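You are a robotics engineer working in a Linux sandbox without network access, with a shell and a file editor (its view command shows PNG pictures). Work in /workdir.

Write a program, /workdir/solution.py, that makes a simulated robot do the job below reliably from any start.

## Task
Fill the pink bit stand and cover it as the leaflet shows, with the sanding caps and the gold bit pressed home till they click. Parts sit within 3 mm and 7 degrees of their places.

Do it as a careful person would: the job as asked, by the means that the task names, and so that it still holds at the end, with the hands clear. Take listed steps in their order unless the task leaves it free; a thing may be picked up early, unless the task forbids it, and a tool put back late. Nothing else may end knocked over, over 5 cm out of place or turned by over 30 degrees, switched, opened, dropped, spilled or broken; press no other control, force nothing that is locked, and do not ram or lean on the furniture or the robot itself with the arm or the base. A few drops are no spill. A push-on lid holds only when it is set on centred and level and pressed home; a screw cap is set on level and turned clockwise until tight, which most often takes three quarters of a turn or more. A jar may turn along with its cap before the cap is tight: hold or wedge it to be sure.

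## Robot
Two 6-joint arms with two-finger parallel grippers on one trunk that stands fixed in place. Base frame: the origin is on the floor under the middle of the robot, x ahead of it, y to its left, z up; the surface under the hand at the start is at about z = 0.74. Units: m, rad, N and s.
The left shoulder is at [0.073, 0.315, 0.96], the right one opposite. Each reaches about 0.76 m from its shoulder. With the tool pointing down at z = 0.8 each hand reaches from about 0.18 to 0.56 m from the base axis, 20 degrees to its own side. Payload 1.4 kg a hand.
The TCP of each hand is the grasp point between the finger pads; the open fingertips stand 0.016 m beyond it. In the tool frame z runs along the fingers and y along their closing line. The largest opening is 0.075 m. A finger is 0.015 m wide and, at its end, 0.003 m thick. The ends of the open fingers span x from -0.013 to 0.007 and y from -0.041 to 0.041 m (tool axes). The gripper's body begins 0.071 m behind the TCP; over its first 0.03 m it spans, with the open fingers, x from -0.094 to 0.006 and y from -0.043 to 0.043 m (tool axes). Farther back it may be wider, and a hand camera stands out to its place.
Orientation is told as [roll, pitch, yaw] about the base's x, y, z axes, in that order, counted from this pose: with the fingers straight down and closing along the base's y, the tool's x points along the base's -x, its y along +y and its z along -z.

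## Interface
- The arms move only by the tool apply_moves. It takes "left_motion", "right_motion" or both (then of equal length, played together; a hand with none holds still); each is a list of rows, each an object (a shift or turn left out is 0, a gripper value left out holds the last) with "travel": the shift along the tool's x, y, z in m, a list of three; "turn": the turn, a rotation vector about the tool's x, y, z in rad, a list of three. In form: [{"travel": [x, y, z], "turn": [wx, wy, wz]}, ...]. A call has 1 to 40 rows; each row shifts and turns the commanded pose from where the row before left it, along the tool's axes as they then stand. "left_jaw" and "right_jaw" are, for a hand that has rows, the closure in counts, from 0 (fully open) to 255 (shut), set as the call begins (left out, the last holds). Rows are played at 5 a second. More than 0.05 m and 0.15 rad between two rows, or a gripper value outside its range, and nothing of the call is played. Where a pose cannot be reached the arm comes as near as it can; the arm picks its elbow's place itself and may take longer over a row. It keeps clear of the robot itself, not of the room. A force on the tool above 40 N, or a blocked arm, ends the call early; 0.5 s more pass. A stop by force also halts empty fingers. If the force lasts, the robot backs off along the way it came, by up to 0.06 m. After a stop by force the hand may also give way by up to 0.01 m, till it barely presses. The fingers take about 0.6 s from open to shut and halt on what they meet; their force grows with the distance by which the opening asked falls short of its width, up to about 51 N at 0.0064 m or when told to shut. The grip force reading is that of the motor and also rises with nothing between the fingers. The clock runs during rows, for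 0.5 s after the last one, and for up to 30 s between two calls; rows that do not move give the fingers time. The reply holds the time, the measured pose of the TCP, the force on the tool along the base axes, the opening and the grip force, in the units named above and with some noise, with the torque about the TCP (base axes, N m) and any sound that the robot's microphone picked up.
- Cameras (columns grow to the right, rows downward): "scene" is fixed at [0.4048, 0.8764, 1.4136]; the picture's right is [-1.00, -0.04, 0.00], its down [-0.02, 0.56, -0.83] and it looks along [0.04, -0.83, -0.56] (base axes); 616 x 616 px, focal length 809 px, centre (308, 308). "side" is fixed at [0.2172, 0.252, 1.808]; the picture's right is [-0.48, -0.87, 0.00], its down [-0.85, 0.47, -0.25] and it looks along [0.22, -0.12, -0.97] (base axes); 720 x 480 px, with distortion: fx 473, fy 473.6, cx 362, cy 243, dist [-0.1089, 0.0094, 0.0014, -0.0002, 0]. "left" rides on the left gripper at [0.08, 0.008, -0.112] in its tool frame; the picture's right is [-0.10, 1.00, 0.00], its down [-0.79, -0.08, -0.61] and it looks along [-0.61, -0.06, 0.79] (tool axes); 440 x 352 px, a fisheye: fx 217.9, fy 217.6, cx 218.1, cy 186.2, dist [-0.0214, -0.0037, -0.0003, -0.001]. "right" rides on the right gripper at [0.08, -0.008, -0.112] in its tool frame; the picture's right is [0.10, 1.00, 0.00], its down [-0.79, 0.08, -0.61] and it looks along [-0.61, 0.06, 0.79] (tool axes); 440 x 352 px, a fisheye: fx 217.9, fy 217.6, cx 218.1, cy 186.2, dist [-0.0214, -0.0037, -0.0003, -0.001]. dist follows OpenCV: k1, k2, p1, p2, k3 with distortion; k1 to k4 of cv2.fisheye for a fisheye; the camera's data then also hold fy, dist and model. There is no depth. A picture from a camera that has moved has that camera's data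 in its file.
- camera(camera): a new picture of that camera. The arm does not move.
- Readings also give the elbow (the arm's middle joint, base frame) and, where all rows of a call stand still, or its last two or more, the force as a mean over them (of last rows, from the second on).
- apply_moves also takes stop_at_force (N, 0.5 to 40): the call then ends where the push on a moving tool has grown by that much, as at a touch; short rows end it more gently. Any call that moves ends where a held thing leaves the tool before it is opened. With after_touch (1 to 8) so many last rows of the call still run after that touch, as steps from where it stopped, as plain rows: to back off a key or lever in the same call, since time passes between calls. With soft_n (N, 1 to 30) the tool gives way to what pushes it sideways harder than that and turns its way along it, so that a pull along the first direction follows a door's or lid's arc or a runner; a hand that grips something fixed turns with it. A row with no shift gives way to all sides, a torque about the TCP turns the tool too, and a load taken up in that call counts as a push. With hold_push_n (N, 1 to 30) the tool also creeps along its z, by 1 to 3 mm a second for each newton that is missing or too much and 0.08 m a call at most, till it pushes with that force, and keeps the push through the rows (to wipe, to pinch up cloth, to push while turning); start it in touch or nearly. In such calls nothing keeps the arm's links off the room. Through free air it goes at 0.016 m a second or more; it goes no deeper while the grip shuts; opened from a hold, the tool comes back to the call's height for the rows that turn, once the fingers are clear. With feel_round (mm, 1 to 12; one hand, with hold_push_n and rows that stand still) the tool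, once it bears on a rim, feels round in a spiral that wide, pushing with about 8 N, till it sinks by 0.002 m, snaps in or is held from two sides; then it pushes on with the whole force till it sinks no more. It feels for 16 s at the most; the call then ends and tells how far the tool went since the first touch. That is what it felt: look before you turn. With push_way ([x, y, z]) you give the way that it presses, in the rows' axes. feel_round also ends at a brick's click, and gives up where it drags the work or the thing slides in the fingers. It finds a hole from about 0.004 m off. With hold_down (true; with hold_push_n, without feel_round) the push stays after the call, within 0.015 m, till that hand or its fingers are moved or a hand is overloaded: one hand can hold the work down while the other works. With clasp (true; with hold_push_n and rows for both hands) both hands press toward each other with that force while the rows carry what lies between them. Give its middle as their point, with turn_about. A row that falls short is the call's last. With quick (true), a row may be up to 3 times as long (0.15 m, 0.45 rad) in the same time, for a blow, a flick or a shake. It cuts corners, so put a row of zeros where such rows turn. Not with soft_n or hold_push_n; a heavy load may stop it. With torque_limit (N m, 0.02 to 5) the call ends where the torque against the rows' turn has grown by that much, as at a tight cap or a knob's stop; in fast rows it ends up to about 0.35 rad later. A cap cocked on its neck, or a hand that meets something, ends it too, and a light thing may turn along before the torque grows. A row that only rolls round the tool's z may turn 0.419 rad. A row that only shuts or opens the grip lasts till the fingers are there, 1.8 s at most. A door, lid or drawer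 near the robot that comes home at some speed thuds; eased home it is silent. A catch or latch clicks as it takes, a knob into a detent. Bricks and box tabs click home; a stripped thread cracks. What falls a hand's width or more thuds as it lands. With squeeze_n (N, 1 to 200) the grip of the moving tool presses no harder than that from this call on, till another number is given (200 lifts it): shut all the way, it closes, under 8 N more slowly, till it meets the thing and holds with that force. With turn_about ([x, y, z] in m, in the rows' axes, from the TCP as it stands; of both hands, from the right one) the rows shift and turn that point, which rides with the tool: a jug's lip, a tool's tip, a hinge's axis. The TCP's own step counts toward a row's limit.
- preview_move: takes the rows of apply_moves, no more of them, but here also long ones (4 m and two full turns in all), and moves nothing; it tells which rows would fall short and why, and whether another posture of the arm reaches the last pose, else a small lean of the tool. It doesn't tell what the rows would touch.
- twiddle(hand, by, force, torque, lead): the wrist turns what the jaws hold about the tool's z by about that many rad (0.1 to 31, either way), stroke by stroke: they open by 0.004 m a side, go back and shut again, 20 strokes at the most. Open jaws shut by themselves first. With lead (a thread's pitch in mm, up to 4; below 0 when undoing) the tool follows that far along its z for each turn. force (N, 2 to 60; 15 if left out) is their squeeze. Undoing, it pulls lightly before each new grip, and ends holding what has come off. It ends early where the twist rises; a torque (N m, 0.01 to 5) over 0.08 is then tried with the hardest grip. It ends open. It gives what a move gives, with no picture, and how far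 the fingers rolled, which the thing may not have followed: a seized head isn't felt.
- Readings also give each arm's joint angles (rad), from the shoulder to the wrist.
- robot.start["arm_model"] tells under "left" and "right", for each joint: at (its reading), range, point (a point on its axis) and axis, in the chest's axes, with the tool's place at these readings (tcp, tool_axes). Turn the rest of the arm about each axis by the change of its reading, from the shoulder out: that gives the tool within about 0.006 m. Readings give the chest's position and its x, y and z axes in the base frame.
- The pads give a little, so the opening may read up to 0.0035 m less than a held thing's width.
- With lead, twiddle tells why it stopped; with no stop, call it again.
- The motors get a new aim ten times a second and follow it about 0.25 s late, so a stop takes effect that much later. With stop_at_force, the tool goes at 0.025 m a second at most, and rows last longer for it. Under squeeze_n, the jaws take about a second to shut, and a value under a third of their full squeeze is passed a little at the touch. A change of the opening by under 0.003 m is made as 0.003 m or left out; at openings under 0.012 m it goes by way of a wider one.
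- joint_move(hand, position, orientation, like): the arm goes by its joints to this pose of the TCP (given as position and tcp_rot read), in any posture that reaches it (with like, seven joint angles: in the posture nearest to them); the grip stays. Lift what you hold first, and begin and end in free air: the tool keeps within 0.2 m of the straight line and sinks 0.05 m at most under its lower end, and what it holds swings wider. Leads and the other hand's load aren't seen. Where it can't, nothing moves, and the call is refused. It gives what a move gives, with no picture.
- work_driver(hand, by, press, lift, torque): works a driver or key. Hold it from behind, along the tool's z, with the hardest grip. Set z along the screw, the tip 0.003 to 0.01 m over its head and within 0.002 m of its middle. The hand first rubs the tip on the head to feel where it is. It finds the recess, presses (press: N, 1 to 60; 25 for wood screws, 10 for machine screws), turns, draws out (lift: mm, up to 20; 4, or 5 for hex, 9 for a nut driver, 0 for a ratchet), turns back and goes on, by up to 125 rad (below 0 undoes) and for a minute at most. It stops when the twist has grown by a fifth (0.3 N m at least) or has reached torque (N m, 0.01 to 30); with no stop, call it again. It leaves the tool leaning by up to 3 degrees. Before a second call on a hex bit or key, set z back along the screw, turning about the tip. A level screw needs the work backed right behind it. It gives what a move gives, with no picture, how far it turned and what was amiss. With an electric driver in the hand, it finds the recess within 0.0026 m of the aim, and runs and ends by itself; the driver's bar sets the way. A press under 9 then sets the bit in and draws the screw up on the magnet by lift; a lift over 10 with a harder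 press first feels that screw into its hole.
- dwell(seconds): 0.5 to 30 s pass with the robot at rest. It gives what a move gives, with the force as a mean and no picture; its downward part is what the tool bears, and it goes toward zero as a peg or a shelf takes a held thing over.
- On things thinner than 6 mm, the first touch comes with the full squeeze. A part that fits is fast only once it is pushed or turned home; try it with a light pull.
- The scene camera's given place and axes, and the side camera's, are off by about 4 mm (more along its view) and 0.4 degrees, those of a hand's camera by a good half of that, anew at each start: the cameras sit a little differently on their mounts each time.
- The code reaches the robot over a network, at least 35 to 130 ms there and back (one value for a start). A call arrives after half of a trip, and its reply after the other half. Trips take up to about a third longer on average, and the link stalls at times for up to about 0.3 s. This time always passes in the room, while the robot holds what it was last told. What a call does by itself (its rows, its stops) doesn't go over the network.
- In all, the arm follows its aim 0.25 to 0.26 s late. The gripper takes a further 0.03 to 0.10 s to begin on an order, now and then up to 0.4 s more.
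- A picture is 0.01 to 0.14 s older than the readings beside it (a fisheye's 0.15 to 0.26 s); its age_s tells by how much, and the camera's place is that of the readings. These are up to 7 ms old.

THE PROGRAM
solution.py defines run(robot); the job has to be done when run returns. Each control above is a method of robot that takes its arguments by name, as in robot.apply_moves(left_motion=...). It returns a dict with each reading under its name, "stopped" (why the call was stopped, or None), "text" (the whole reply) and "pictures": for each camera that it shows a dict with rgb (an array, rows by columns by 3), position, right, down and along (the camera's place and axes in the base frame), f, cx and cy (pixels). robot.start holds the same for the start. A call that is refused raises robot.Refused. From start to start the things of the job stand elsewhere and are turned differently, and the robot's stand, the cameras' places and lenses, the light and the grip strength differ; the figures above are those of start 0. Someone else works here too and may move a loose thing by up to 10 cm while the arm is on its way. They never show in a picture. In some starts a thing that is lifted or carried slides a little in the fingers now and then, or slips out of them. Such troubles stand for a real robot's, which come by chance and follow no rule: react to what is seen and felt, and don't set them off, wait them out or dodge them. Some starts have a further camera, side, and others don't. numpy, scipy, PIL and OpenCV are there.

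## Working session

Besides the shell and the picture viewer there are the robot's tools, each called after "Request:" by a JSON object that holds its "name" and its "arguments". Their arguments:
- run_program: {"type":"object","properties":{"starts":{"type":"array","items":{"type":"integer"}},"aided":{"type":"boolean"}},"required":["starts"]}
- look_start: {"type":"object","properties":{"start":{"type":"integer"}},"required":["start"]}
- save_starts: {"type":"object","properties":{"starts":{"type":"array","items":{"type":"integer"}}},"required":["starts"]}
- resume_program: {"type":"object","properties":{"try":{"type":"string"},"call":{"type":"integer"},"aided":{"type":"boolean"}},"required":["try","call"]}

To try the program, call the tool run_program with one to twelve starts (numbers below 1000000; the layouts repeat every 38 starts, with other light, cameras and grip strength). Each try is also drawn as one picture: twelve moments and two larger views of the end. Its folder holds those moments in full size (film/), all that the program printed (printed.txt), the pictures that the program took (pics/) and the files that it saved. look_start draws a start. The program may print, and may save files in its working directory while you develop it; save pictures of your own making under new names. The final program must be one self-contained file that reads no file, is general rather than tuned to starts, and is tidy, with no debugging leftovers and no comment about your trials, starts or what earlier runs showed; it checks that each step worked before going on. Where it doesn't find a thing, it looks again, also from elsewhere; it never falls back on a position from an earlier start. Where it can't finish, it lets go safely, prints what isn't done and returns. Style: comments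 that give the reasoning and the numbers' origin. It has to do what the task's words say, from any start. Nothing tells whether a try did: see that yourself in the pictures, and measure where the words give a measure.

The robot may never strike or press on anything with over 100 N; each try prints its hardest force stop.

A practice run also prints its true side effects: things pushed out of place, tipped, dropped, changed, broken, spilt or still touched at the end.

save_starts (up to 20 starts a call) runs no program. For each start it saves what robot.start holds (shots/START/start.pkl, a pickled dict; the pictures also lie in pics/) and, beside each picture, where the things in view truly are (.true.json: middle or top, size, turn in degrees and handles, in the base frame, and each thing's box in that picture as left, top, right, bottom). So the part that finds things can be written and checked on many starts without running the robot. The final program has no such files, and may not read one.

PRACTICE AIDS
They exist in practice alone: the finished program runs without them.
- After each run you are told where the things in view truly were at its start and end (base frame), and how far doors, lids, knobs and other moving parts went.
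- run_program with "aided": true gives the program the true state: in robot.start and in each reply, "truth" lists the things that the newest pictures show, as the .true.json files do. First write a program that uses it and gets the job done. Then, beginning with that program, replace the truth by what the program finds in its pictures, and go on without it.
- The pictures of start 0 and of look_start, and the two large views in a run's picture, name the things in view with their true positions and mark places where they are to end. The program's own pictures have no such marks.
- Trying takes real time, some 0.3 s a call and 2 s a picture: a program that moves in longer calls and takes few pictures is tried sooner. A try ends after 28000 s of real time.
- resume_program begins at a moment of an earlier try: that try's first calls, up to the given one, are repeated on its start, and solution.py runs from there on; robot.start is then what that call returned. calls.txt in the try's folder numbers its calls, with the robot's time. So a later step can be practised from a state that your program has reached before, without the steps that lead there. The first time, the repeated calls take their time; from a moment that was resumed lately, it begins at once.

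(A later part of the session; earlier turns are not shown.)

View /workdir/view/a.png

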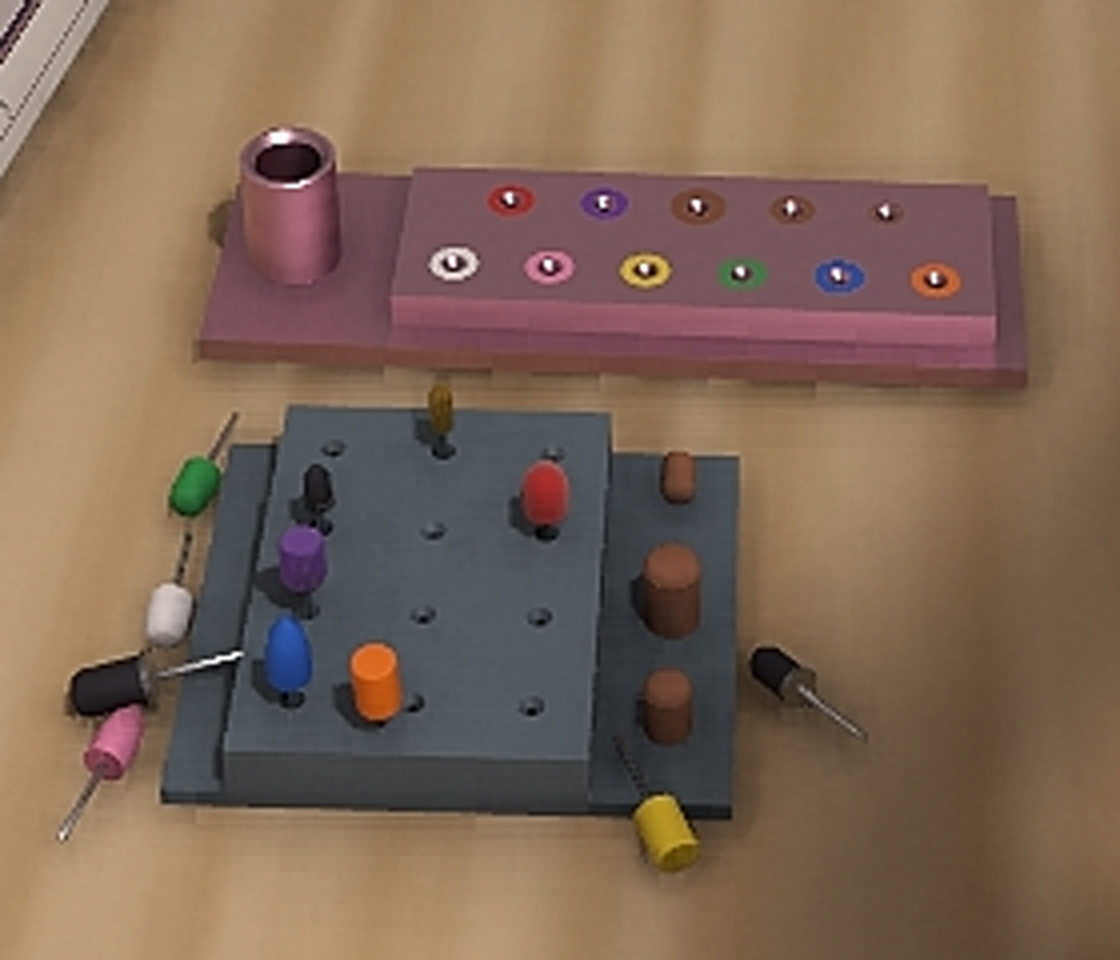

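View /workdir/view/b.png

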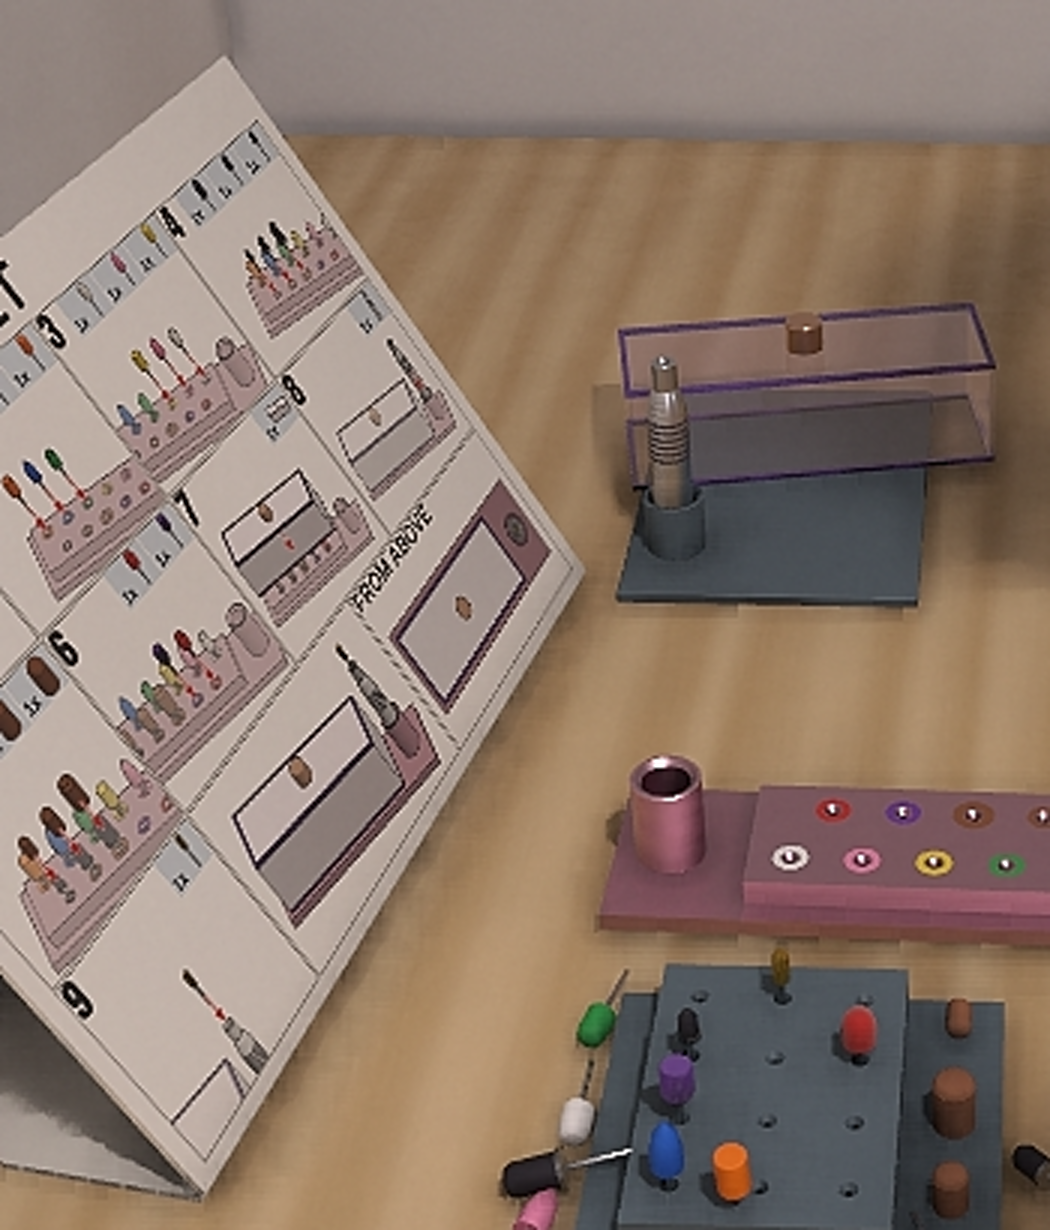

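```bash
cd /workdir; cat > common.py <<'E'
import pickle, json, glob, numpy as np, cv2
def load(s):
    d=pickle.load(open(f'/workdir/shots/{s}/start.pkl','rb'))
    th={}
    for f in glob.glob(f'/workdir/shots/{s}/pics/*.true.json'):
        for t in json.load(open(f))['things']: th[t['name']]=t
    return d,th
def project(p,X):
    X=np.asarray(X,float)
    R=np.array([p['right'],p['down'],p['along']])
    c=(X-np.array(p['position']))@R.T
    m=p.get('model')
    fy=p.get('fy',p['f'])
    if m=='fisheye':
        r=np.hypot(c[...,0],c[...,1]); t=np.arctan2(r,c[...,2]); k=p['dist']
        td=t*(1+k[0]*t**2+k[1]*t**4+k[2]*t**6+k[3]*t**8); s=td/np.maximum(r,1e-9)
        x,y=c[...,0]*s,c[...,1]*s
    else:
        x,y=c[...,0]/c[...,2],c[...,1]/c[...,2]
        if m=='radial':
            k1,k2,p1,p2,k3=p['dist']; r2=x*x+y*y; g=1+k1*r2+k2*r2**2+k3*r2**3
            x,y=x*g+2*p1*x*y+p2*(r2+2*x*x), y*g+p1*(r2+2*y*y)+2*p2*x*y
    return np.stack([p['f']*x+p['cx'],fy*y+p['cy']],-1)
def ortho(p,x0,x1,y0,y1,z,res):
    xs=np.arange(x1,x0,-res); ys=np.arange(y1,y0,-res)
    X=np.stack(np.broadcast_arrays(xs[:,None],ys[None,:],z),-1)
    uv=project(p,X).astype(np.float32)
    return cv2.remap(p['rgb'],uv[...,0],uv[...,1],cv2.INTER_CUBIC)
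E
python3 -c "
from common import *
for k in range(0,38,6):
    ims=[]
    for s in range(k,min(k+6,38)):
        d,th=load(s)
        im=d['pictures']['scene']['rgb'][:,:,::-1].copy()
        cv2.putText(im,str(s),(10,30),0,1,(0,255,255),2)
        ims.append(im)
    while len(ims)<6: ims.append(ims[0]*0)
    cv2.imwrite(f'view/all{k//6}.png',np.vstack([np.hstack(ims[:3]),np.hstack(ims[3:])]))
names=set()
for s in range(38):
    d,th=load(s); names|=set(th)
    print(s,' '.join(f\"{n.split()[0][:3]}{n.split()[-1][0]}:{t['tilt']}\" for n,t in th.items()))
print(names)
"
```

```text
0 bits:0 orap:4 blup:0 grep:90 yelp:93 pinp:90 whip:90 smam:0 medm:94 larm:100 purb:0 redb:0 drih:0 clec:0 smac:90 medc:0
1 bits:0 orap:90 blup:0 grep:90 yelp:90 pinp:0 whip:94 smam:0 medm:94 larm:93 purb:90 redb:90 drih:0 clec:0 smac:90 medc:0
2 bits:0 orap:93 blup:0 grep:0 yelp:0 pinp:0 whip:0 smam:0 medm:119 larm:93 purb:0 redb:90 drih:0 clec:3 smac:0 medc:90
3 bits:0 orap:3 blup:0 grep:0 yelp:90 pinp:0 whip:90 smam:0 medm:0 larm:93 purb:90 redb:0 drih:0 clec:3 smac:90 medc:0
4 bits:0 orap:0 blup:93 grep:90 yelp:0 pinp:90 whip:90 smam:0 medm:7 larm:1 purb:90 redb:90 drih:0 clec:3 smac:90 medc:0
5 bits:0 orap:90 blup:93 grep:90 yelp:93 pinp:0 whip:0 smam:0 medm:0 larm:93 purb:0 redb:94 drih:0 clec:5 smac:90 medc:0
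6 bits:0 orap:90 blup:0 grep:0 yelp:0 pinp:90 whip:94 smam:0 medm:94 larm:93 purb:0 redb:0 drih:0 clec:3 smac:0 medc:0
7 bits:0 orap:0 blup:90 grep:0 yelp:90 pinp:0 whip:90 smam:0 medm:94 larm:93 purb:90 redb:4 drih:0 clec:0 smac:90 medc:0
8 bits:0 orap:0 blup:0 grep:0 yelp:90 pinp:90 whip:0 smam:0 medm:98 larm:93 purb:90 redb:0 drih:0 clec:5 smac:90 medc:90
9 bits:0 orap:0 blup:94 grep:90 yelp:90 pinp:0 whip:90 smam:0 medm:0 larm:93 purb:0 redb:90 drih:0 clec:3 smac:0 medc:90
10 bits:0 orap:90 blup:1 grep:0 yelp:90 pinp:90 whip:0 smam:0 medm:94 larm:93 purb:0 redb:0 drih:0 clec:0 smac:90 medc:90
11 bits:0 orap:90 blup:0 grep:90 yelp:93 pinp:90 whip:0 smam:0 medm:0 larm:93 purb:90 redb:0 drih:0 clec:0 smac:0 medc:0
12 bits:0 orap:90 blup:90 grep:2 yelp:0 pinp:93 whip:0 smam:0 medm:94 larm:93 purb:0 redb:0 drih:0 clec:3 smac:0 medc:0
13 bits:0 orap:90 blup:90 grep:90 yelp:90 pinp:0 whip:0 smam:0 medm:94 larm:90 purb:0 redb:90 drih:0 clec:4 smac:90 medc:0
14 bits:0 orap:78 blup:90 grep:90 yelp:90 pinp:93 whip:0 smam:0 medm:0 larm:0 purb:93 redb:90 drih:0 clec:0 smac:90 medc:0
15 bits:0 orap:90 blup:90 grep:0 yelp:90 pinp:90 whip:0 smam:0 medm:0 larm:93 purb:90 redb:0 drih:0 clec:0 smac:0 medc:0
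16 bits:0 orap:90 blup:90 grep:90 yelp:0 pinp:90 whip:0 smam:0 medm:94 larm:1 purb:0 redb:94 drih:0 clec:4 smac:90 medc:90
17 bits:0 orap:93 blup:94 grep:90 yelp:90 pinp:93 whip:90 smam:0 medm:0 larm:90 purb:0 redb:0 drih:0 clec:3 smac:0 medc:90
18 bits:0 orap:0 blup:0 grep:90 yelp:0 pinp:90 whip:90 smam:0 medm:94 larm:93 purb:0 redb:90 drih:0 clec:0 smac:0 medc:0
19 bits:0 orap:90 blup:0 grep:90 yelp:90 pinp:98 whip:90 smam:0 medm:0 larm:93 purb:90 redb:0 drih:0 clec:5 smac:90 medc:0
20 bits:0 orap:90 blup:0 grep:90 yelp:90 pinp:90 whip:0 smam:0 medm:0 larm:93 purb:0 redb:90 drih:0 clec:3 smac:90 medc:0
21 bits:0 orap:90 blup:90 grep:0 yelp:90 pinp:90 whip:0 smam:0 medm:94 larm:0 purb:90 redb:0 drih:0 clec:5 smac:0 medc:90
22 bits:0 orap:90 blup:90 grep:0 yelp:90 pinp:0 whip:0 smam:0 medm:98 larm:93 purb:94 redb:0 drih:0 clec:2 smac:0 medc:0
23 bits:0 orap:0 blup:90 grep:90 yelp:90 pinp:90 whip:0 smam:0 medm:95 larm:179 purb:90 redb:0 drih:0 clec:0 smac:0 medc:90
24 bits:0 orap:90 blup:90 grep:90 yelp:90 pinp:0 whip:90 smam:0 medm:0 larm:1 purb:0 redb:90 drih:0 clec:0 smac:90 medc:0
25 bits:0 orap:0 blup:90 grep:23 yelp:93 pinp:90 whip:90 smam:0 medm:94 larm:1 purb:0 redb:90 drih:0 clec:0 smac:0 medc:90
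26 bits:0 orap:90 blup:1 grep:94 yelp:90 pinp:90 whip:90 smam:0 medm:94 larm:1 purb:0 redb:0 drih:0 clec:0 smac:0 medc:90
27 bits:0 orap:0 blup:90 grep:90 yelp:90 pinp:90 whip:0 smam:0 medm:94 larm:0 purb:93 redb:0 drih:0 clec:2 smac:90 medc:0
28 bits:0 orap:90 blup:0 grep:93 yelp:8 pinp:0 whip:93 smam:0 medm:94 larm:93 purb:90 redb:90 drih:0 clec:3 smac:0 medc:0
29 bits:0 orap:90 blup:90 grep:90 yelp:90 pinp:94 whip:0 smam:0 medm:94 larm:93 purb:90 redb:90 drih:0 clec:5 smac:90 medc:90
30 bits:0 orap:93 blup:90 grep:90 yelp:93 pinp:0 whip:0 smam:0 medm:94 larm:1 purb:90 redb:0 drih:0 clec:4 smac:90 medc:90
31 bits:0 orap:90 blup:0 grep:0 yelp:90 pinp:90 whip:0 smam:0 medm:94 larm:93 purb:92 redb:90 drih:0 clec:0 smac:0 medc:0
32 bits:0 orap:90 blup:0 grep:90 yelp:90 pinp:0 whip:0 smam:0 medm:96 larm:1 purb:94 redb:0 drih:0 clec:2 smac:90 medc:90
33 bits:0 orap:0 blup:94 grep:90 yelp:90 pinp:0 whip:0 smam:0 medm:94 larm:1 purb:93 redb:0 drih:0 clec:0 smac:90 medc:0
34 bits:0 orap:90 blup:0 grep:0 yelp:0 pinp:90 whip:0 smam:0 medm:97 larm:0 purb:90 redb:90 drih:0 clec:0 smac:90 medc:90
35 bits:0 orap:93 blup:1 grep:90 yelp:94 pinp:0 whip:0 smam:0 medm:0 larm:93 purb:90 redb:0 drih:0 clec:0 smac:90 medc:90
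36 bits:0 orap:0 blup:90 grep:0 yelp:90 pinp:94 whip:95 smam:0 medm:94 larm:1 purb:90 redb:0 drih:0 clec:3 smac:90 medc:0
37 bits:0 orap:90 blup:90 grep:90 yelp:90 pinp:0 whip:0 smam:0 medm:94 larm:93 purb:90 redb:93 drih:0 clec:2 smac:90 medc:115
{'medium sanding cap', 'pink polisher', 'clear dust cover', 'small mandrel', 'red felt bit', 'green polisher', 'white polisher', 'medium mandrel', 'large mandrel', 'orange polisher', 'yellow polisher', 'small sanding cap', 'blue polisher', 'purple brush bit', 'drill handpiece', 'bit stand'}
```

View /workdir/view/all0.png

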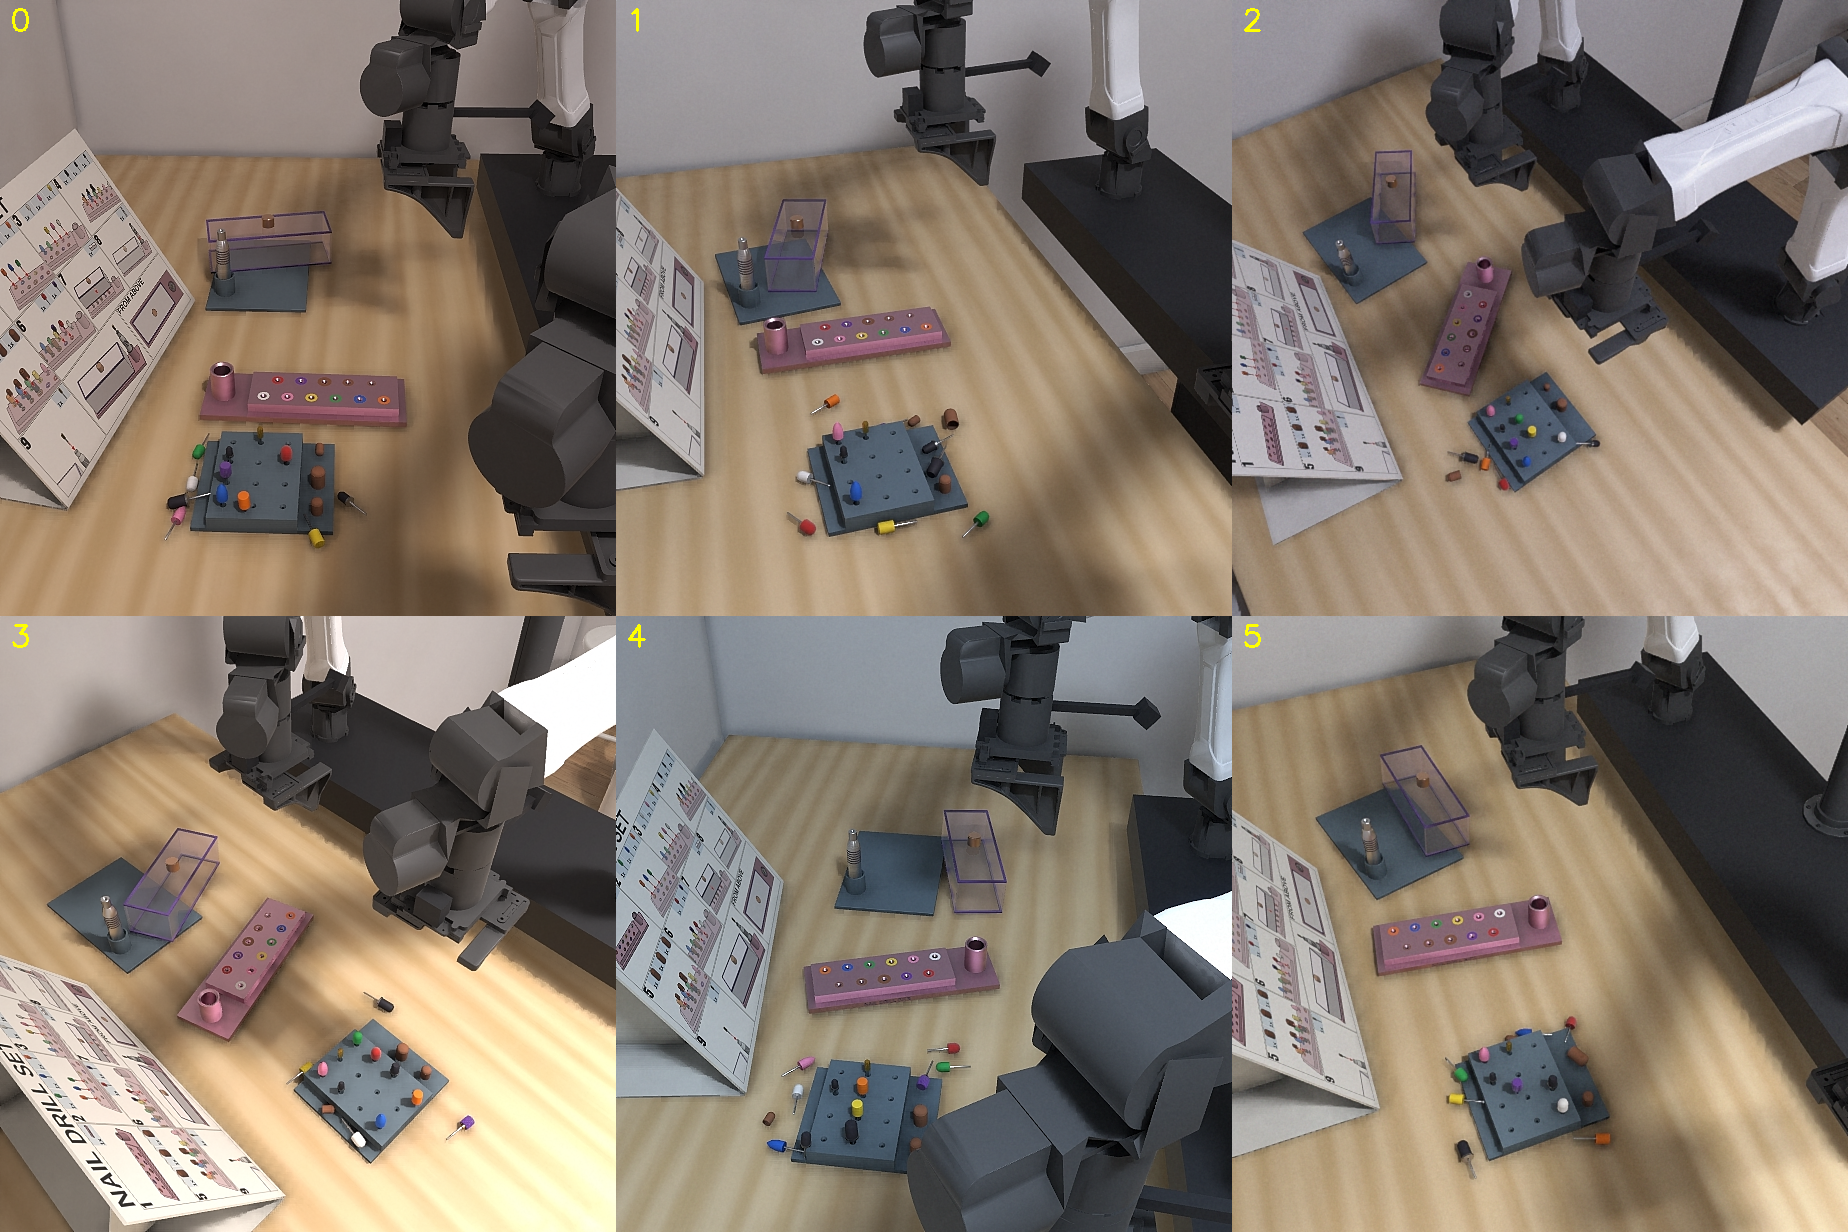

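View /workdir/view/all1.png

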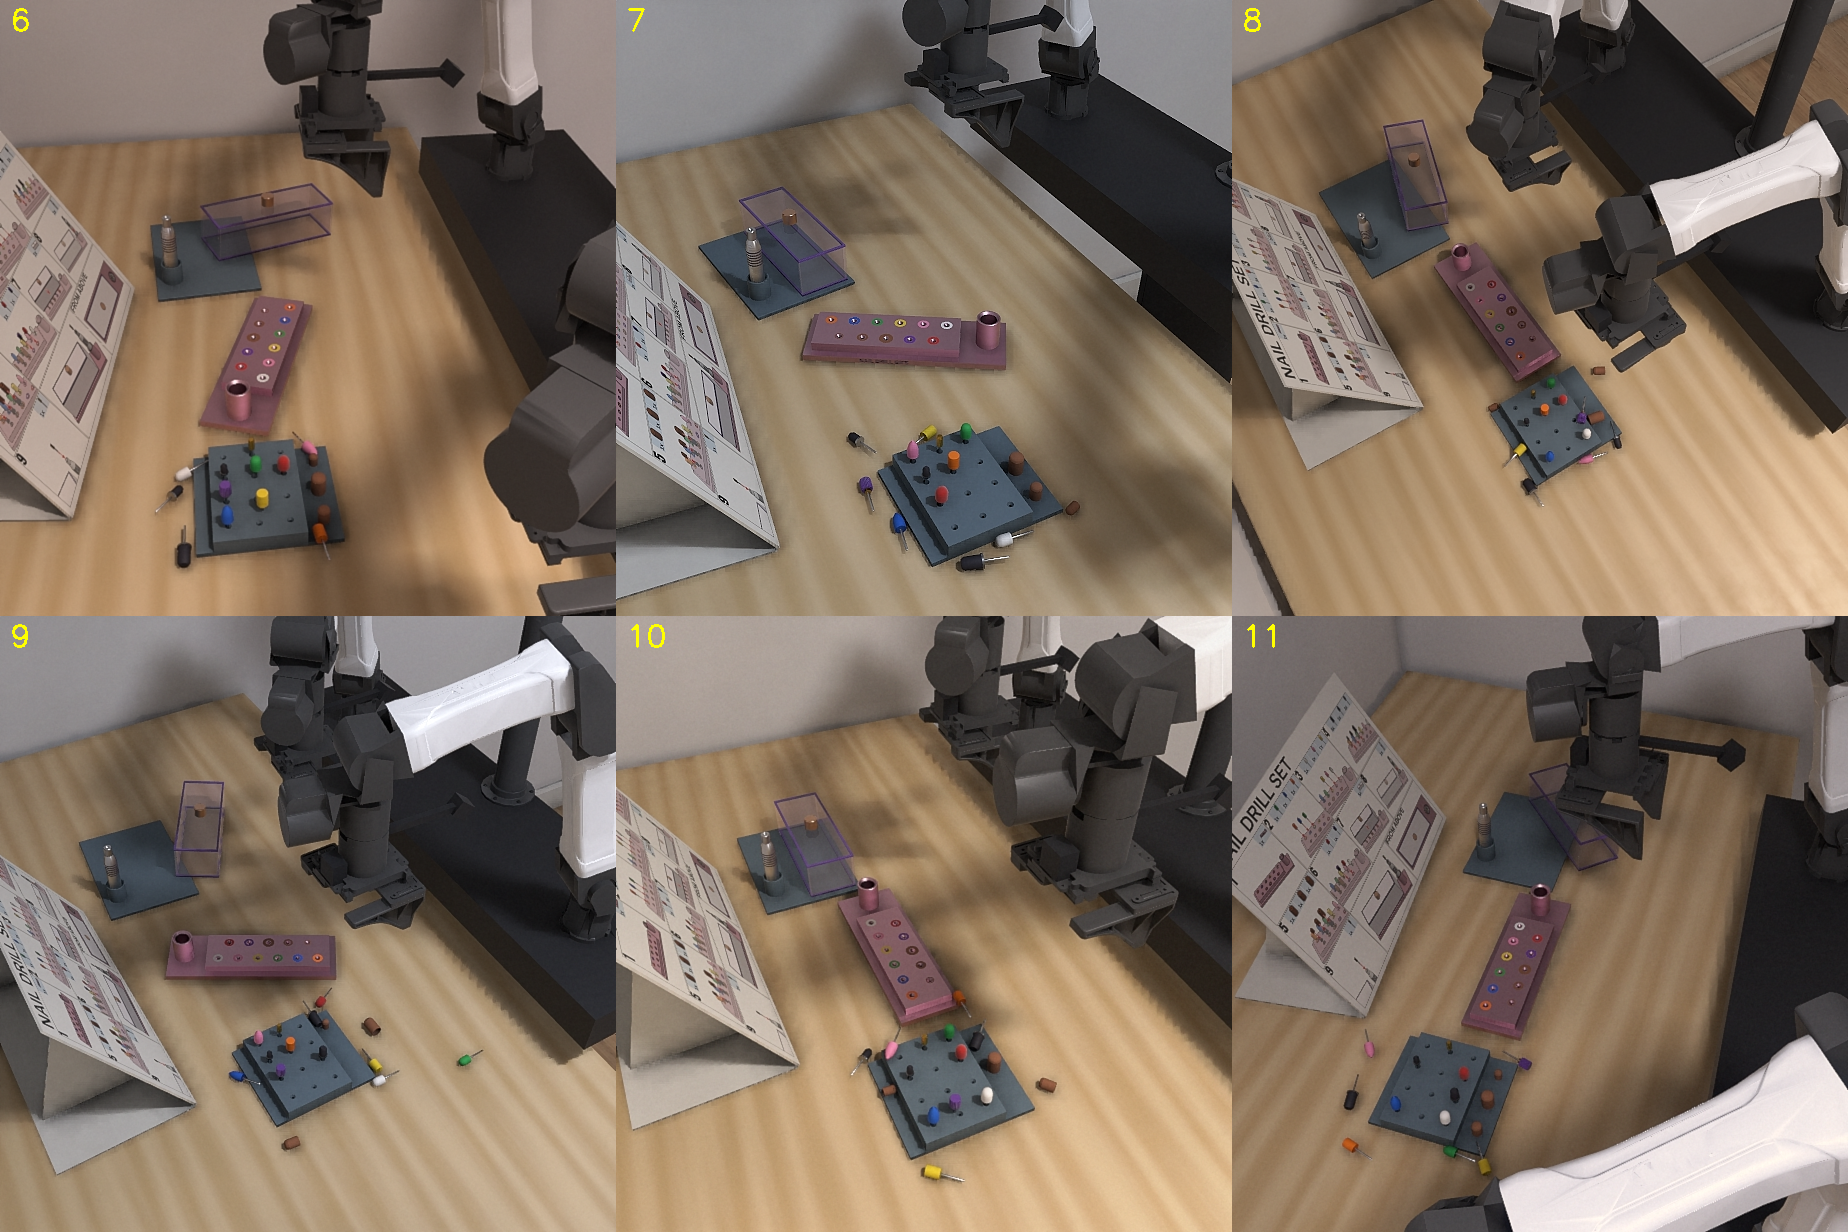

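```bash
cd /workdir; python3 -c "
from common import *
ims=[]
for s in range(38):
    d,th=load(s)
    c=np.array(th['small mandrel']['centre'])
    p=d['pictures']['scene']
    pts=np.array([t['centre'] for n,t in th.items() if n not in('bit stand','drill handpiece','clear dust cover')])
    m=np.median(pts,0)
    uv=project(p,m); dist=np.linalg.norm(m-p['position']); k=p['f']/dist
    h=int(0.14*k)
    im=cv2.getRectSubPix(p['rgb'],(2*h,2*h),tuple(uv.astype(float)))
    im=cv2.resize(im,(460,460),interpolation=cv2.INTER_CUBIC)[:,:,::-1].copy()
    cv2.putText(im,str(s),(10,30),0,1,(0,255,255),2)
    ims.append(im)
for k in range(12,38,12):
    q=ims[k:k+12]
    while len(q)<12:q.append(q[0]*0)
    cv2.imwrite(f'view/tr{k//12}.png',np.vstack([np.hstack(q[i:i+4]) for i in (0,4,8)]))
"
```

```text
(no output)
```

View /workdir/view/tr1.png

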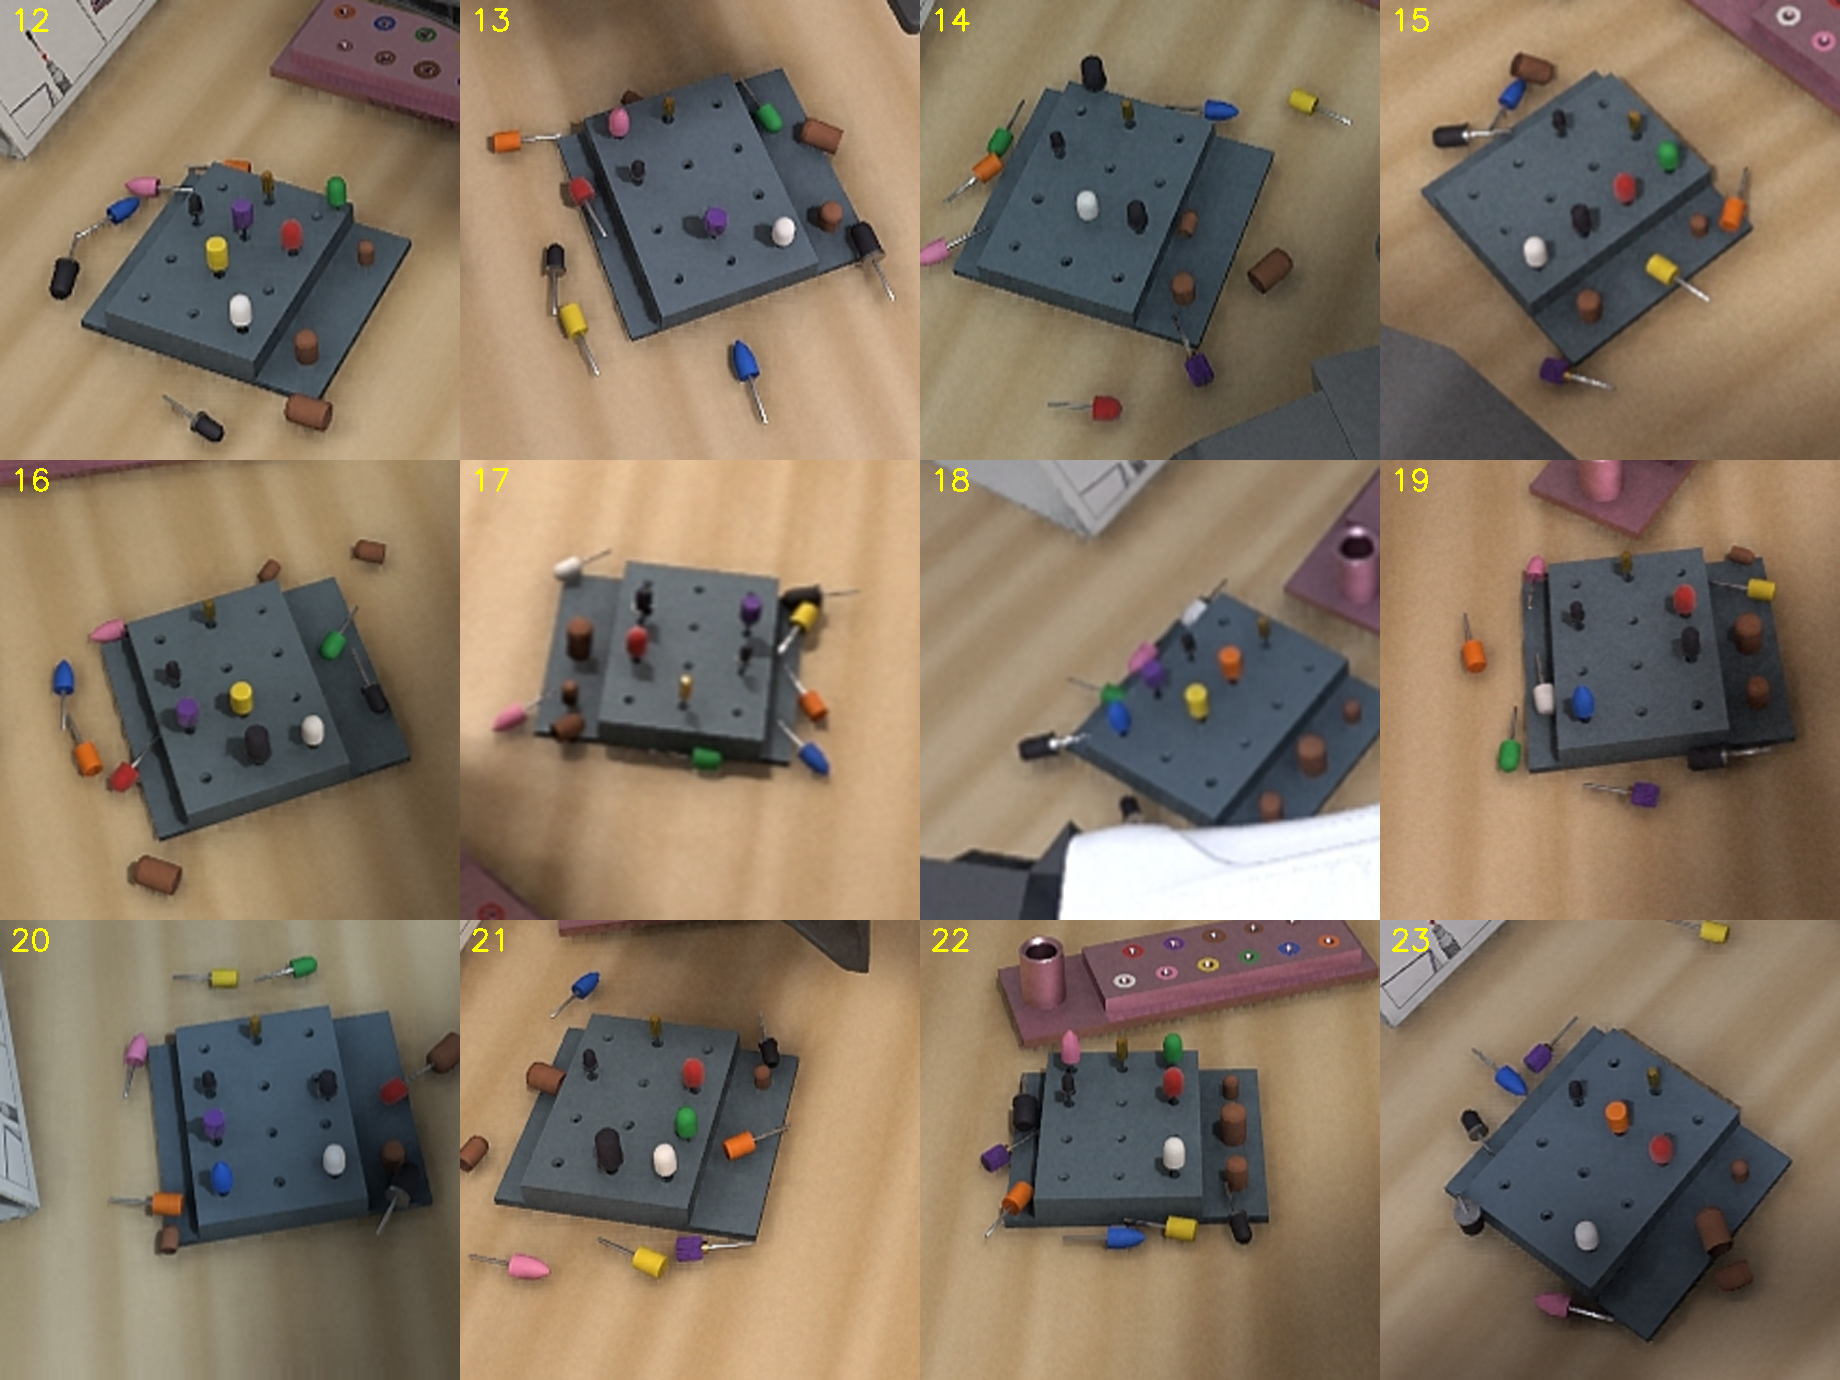

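View /workdir/view/tr2.png

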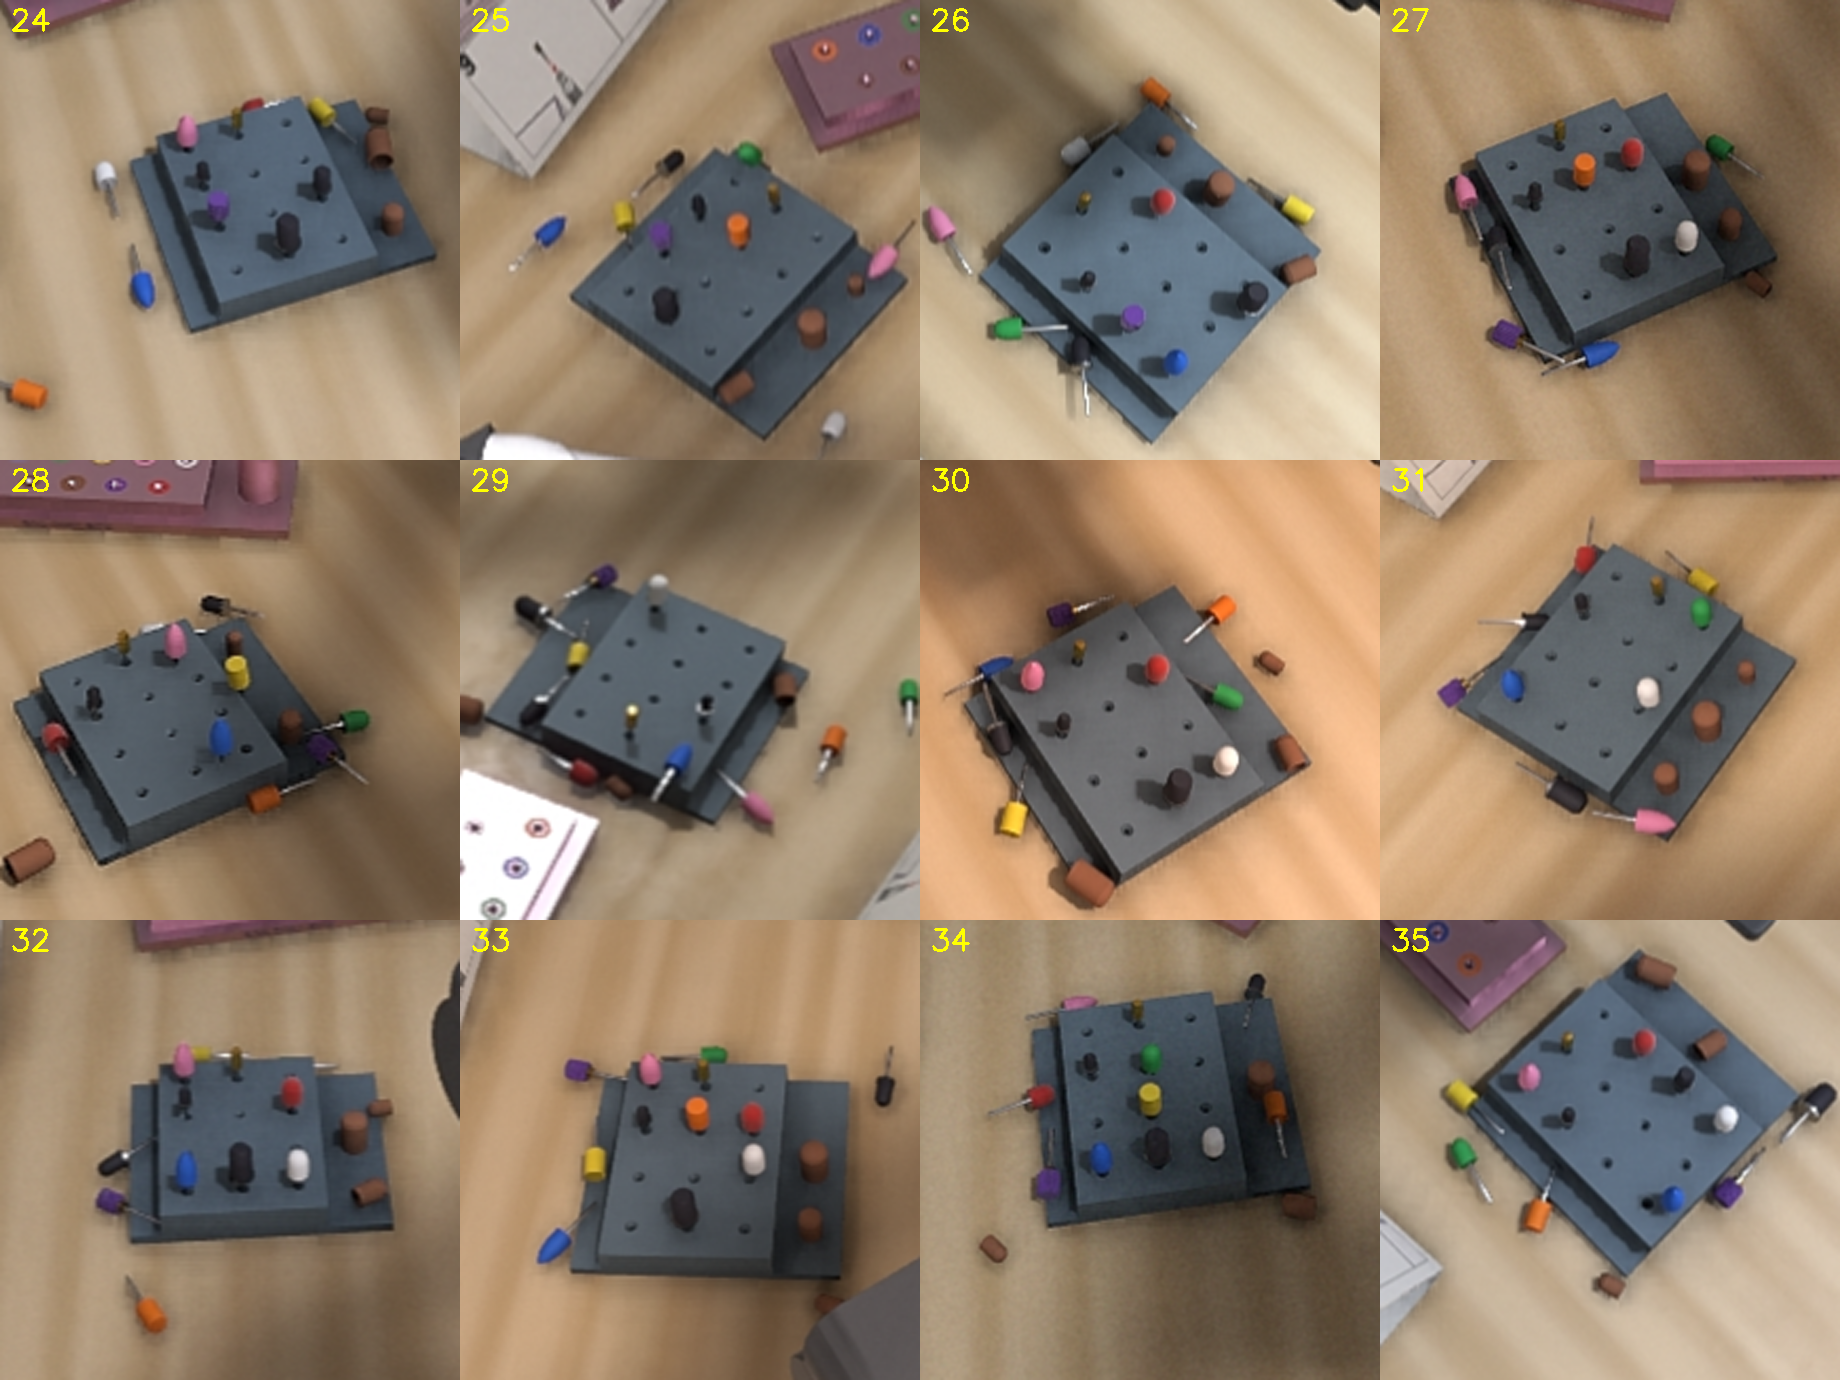

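```bash
cd /workdir; cat > solution.py <<'E'
import numpy as np, os, sys, time, pickle
from scipy.spatial.transform import Rotation as Rot
R0=np.diag([-1.,1,-1])
def pose(r,h):
    return np.array(r[h+'_position']), Rot.from_euler('xyz',r[h+'_tcp_rot']).as_matrix()@R0
def ori(yaw=0,pitch=0,roll=0):
    return Rot.from_euler('xyz',np.radians([roll,pitch,yaw])).as_matrix()@R0
def run(robot):
    print(os.getcwd(), sys.version, os.path.exists('/workdir/common.py'), os.cpu_count())
    print([a for a in dir(robot) if not a.startswith('_')])
    cmd={h:pose(robot.start,h) for h in('left','right')}
    log=[]
    def go(h,p,R,**kw):
        p0,Ra=cmd[h]; p=np.array(p,float)
        rv=Rot.from_matrix(Ra.T@R).as_rotvec()
        n=int(max(np.linalg.norm(p-p0)/0.03,np.linalg.norm(rv)/0.12))+1
        rows=[];Rc=Ra
        for i in range(n):
            rows.append({'travel':(Rc.T@(p-p0)/n).tolist(),'turn':(rv/n).tolist()})
            Rc=Rc@Rot.from_rotvec(rv/n).as_matrix()
        rows+=[{},{}]
        t=time.time()
        r=robot.apply_moves(**{h+'_motion':rows},**kw)
        cmd[h]=(p,R)
        pm,Rm=pose(r,h)
        print('go',h,p,'err mm',((pm-p)*1000).round(1),np.degrees(Rot.from_matrix(Rm@R.T).as_rotvec()).round(2),r['stopped'],'F',r[h+'_contact_force'],'t',r['time_s'],'real',round(time.time()-t,2),list(r['pictures']))
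        return r
    def cam(c):
        t=time.time(); r=robot.camera(camera=c); print('cam',c,round(time.time()-t,2),r.get('time_s')); log.append(r); return r
    r=go('right',[0.3,-0.25,0.96],ori()); print(r['text'])
    r=go('left',[0.45,0.25,0.90],ori()); r=cam('left'); print(r['text'], list(r))
    cam('scene')
    go('left',[0.48,0.25,0.83],ori()); cam('left');cam('scene')
    go('left',[0.48,0.25,0.83],ori(pitch=30)); cam('left');cam('scene')
    go('left',[0.48,0.25,0.86],ori(pitch=-30)); cam('left');cam('scene')
    go('left',[0.45,0.09,0.86],ori(pitch=0)); cam('left');cam('scene')
    go('left',[0.45,0.09,0.80],ori(pitch=0)); cam('left')
    go('left',[0.45,0.09,0.80],ori(pitch=0),left_jaw=255); cam('left')
    go('left',[0.45,0.09,0.95],ori(pitch=0),left_jaw=0)
    go('left',[0.50,0.05,0.97],ori(pitch=0)); cam('left')
    go('left',[0.50,0.05,0.97],ori(pitch=-60)); cam('left');cam('scene')
    go('left',[0.45,0.25,0.95],ori(pitch=-90)); cam('left');cam('scene')
    go('left',[0.40,0.35,0.95],ori(pitch=0));
    go('right',[0.50,-0.2,0.92],ori()); cam('right')
    pickle.dump(log,open('log.pkl','wb'))
E
```

```text
(no output)
```

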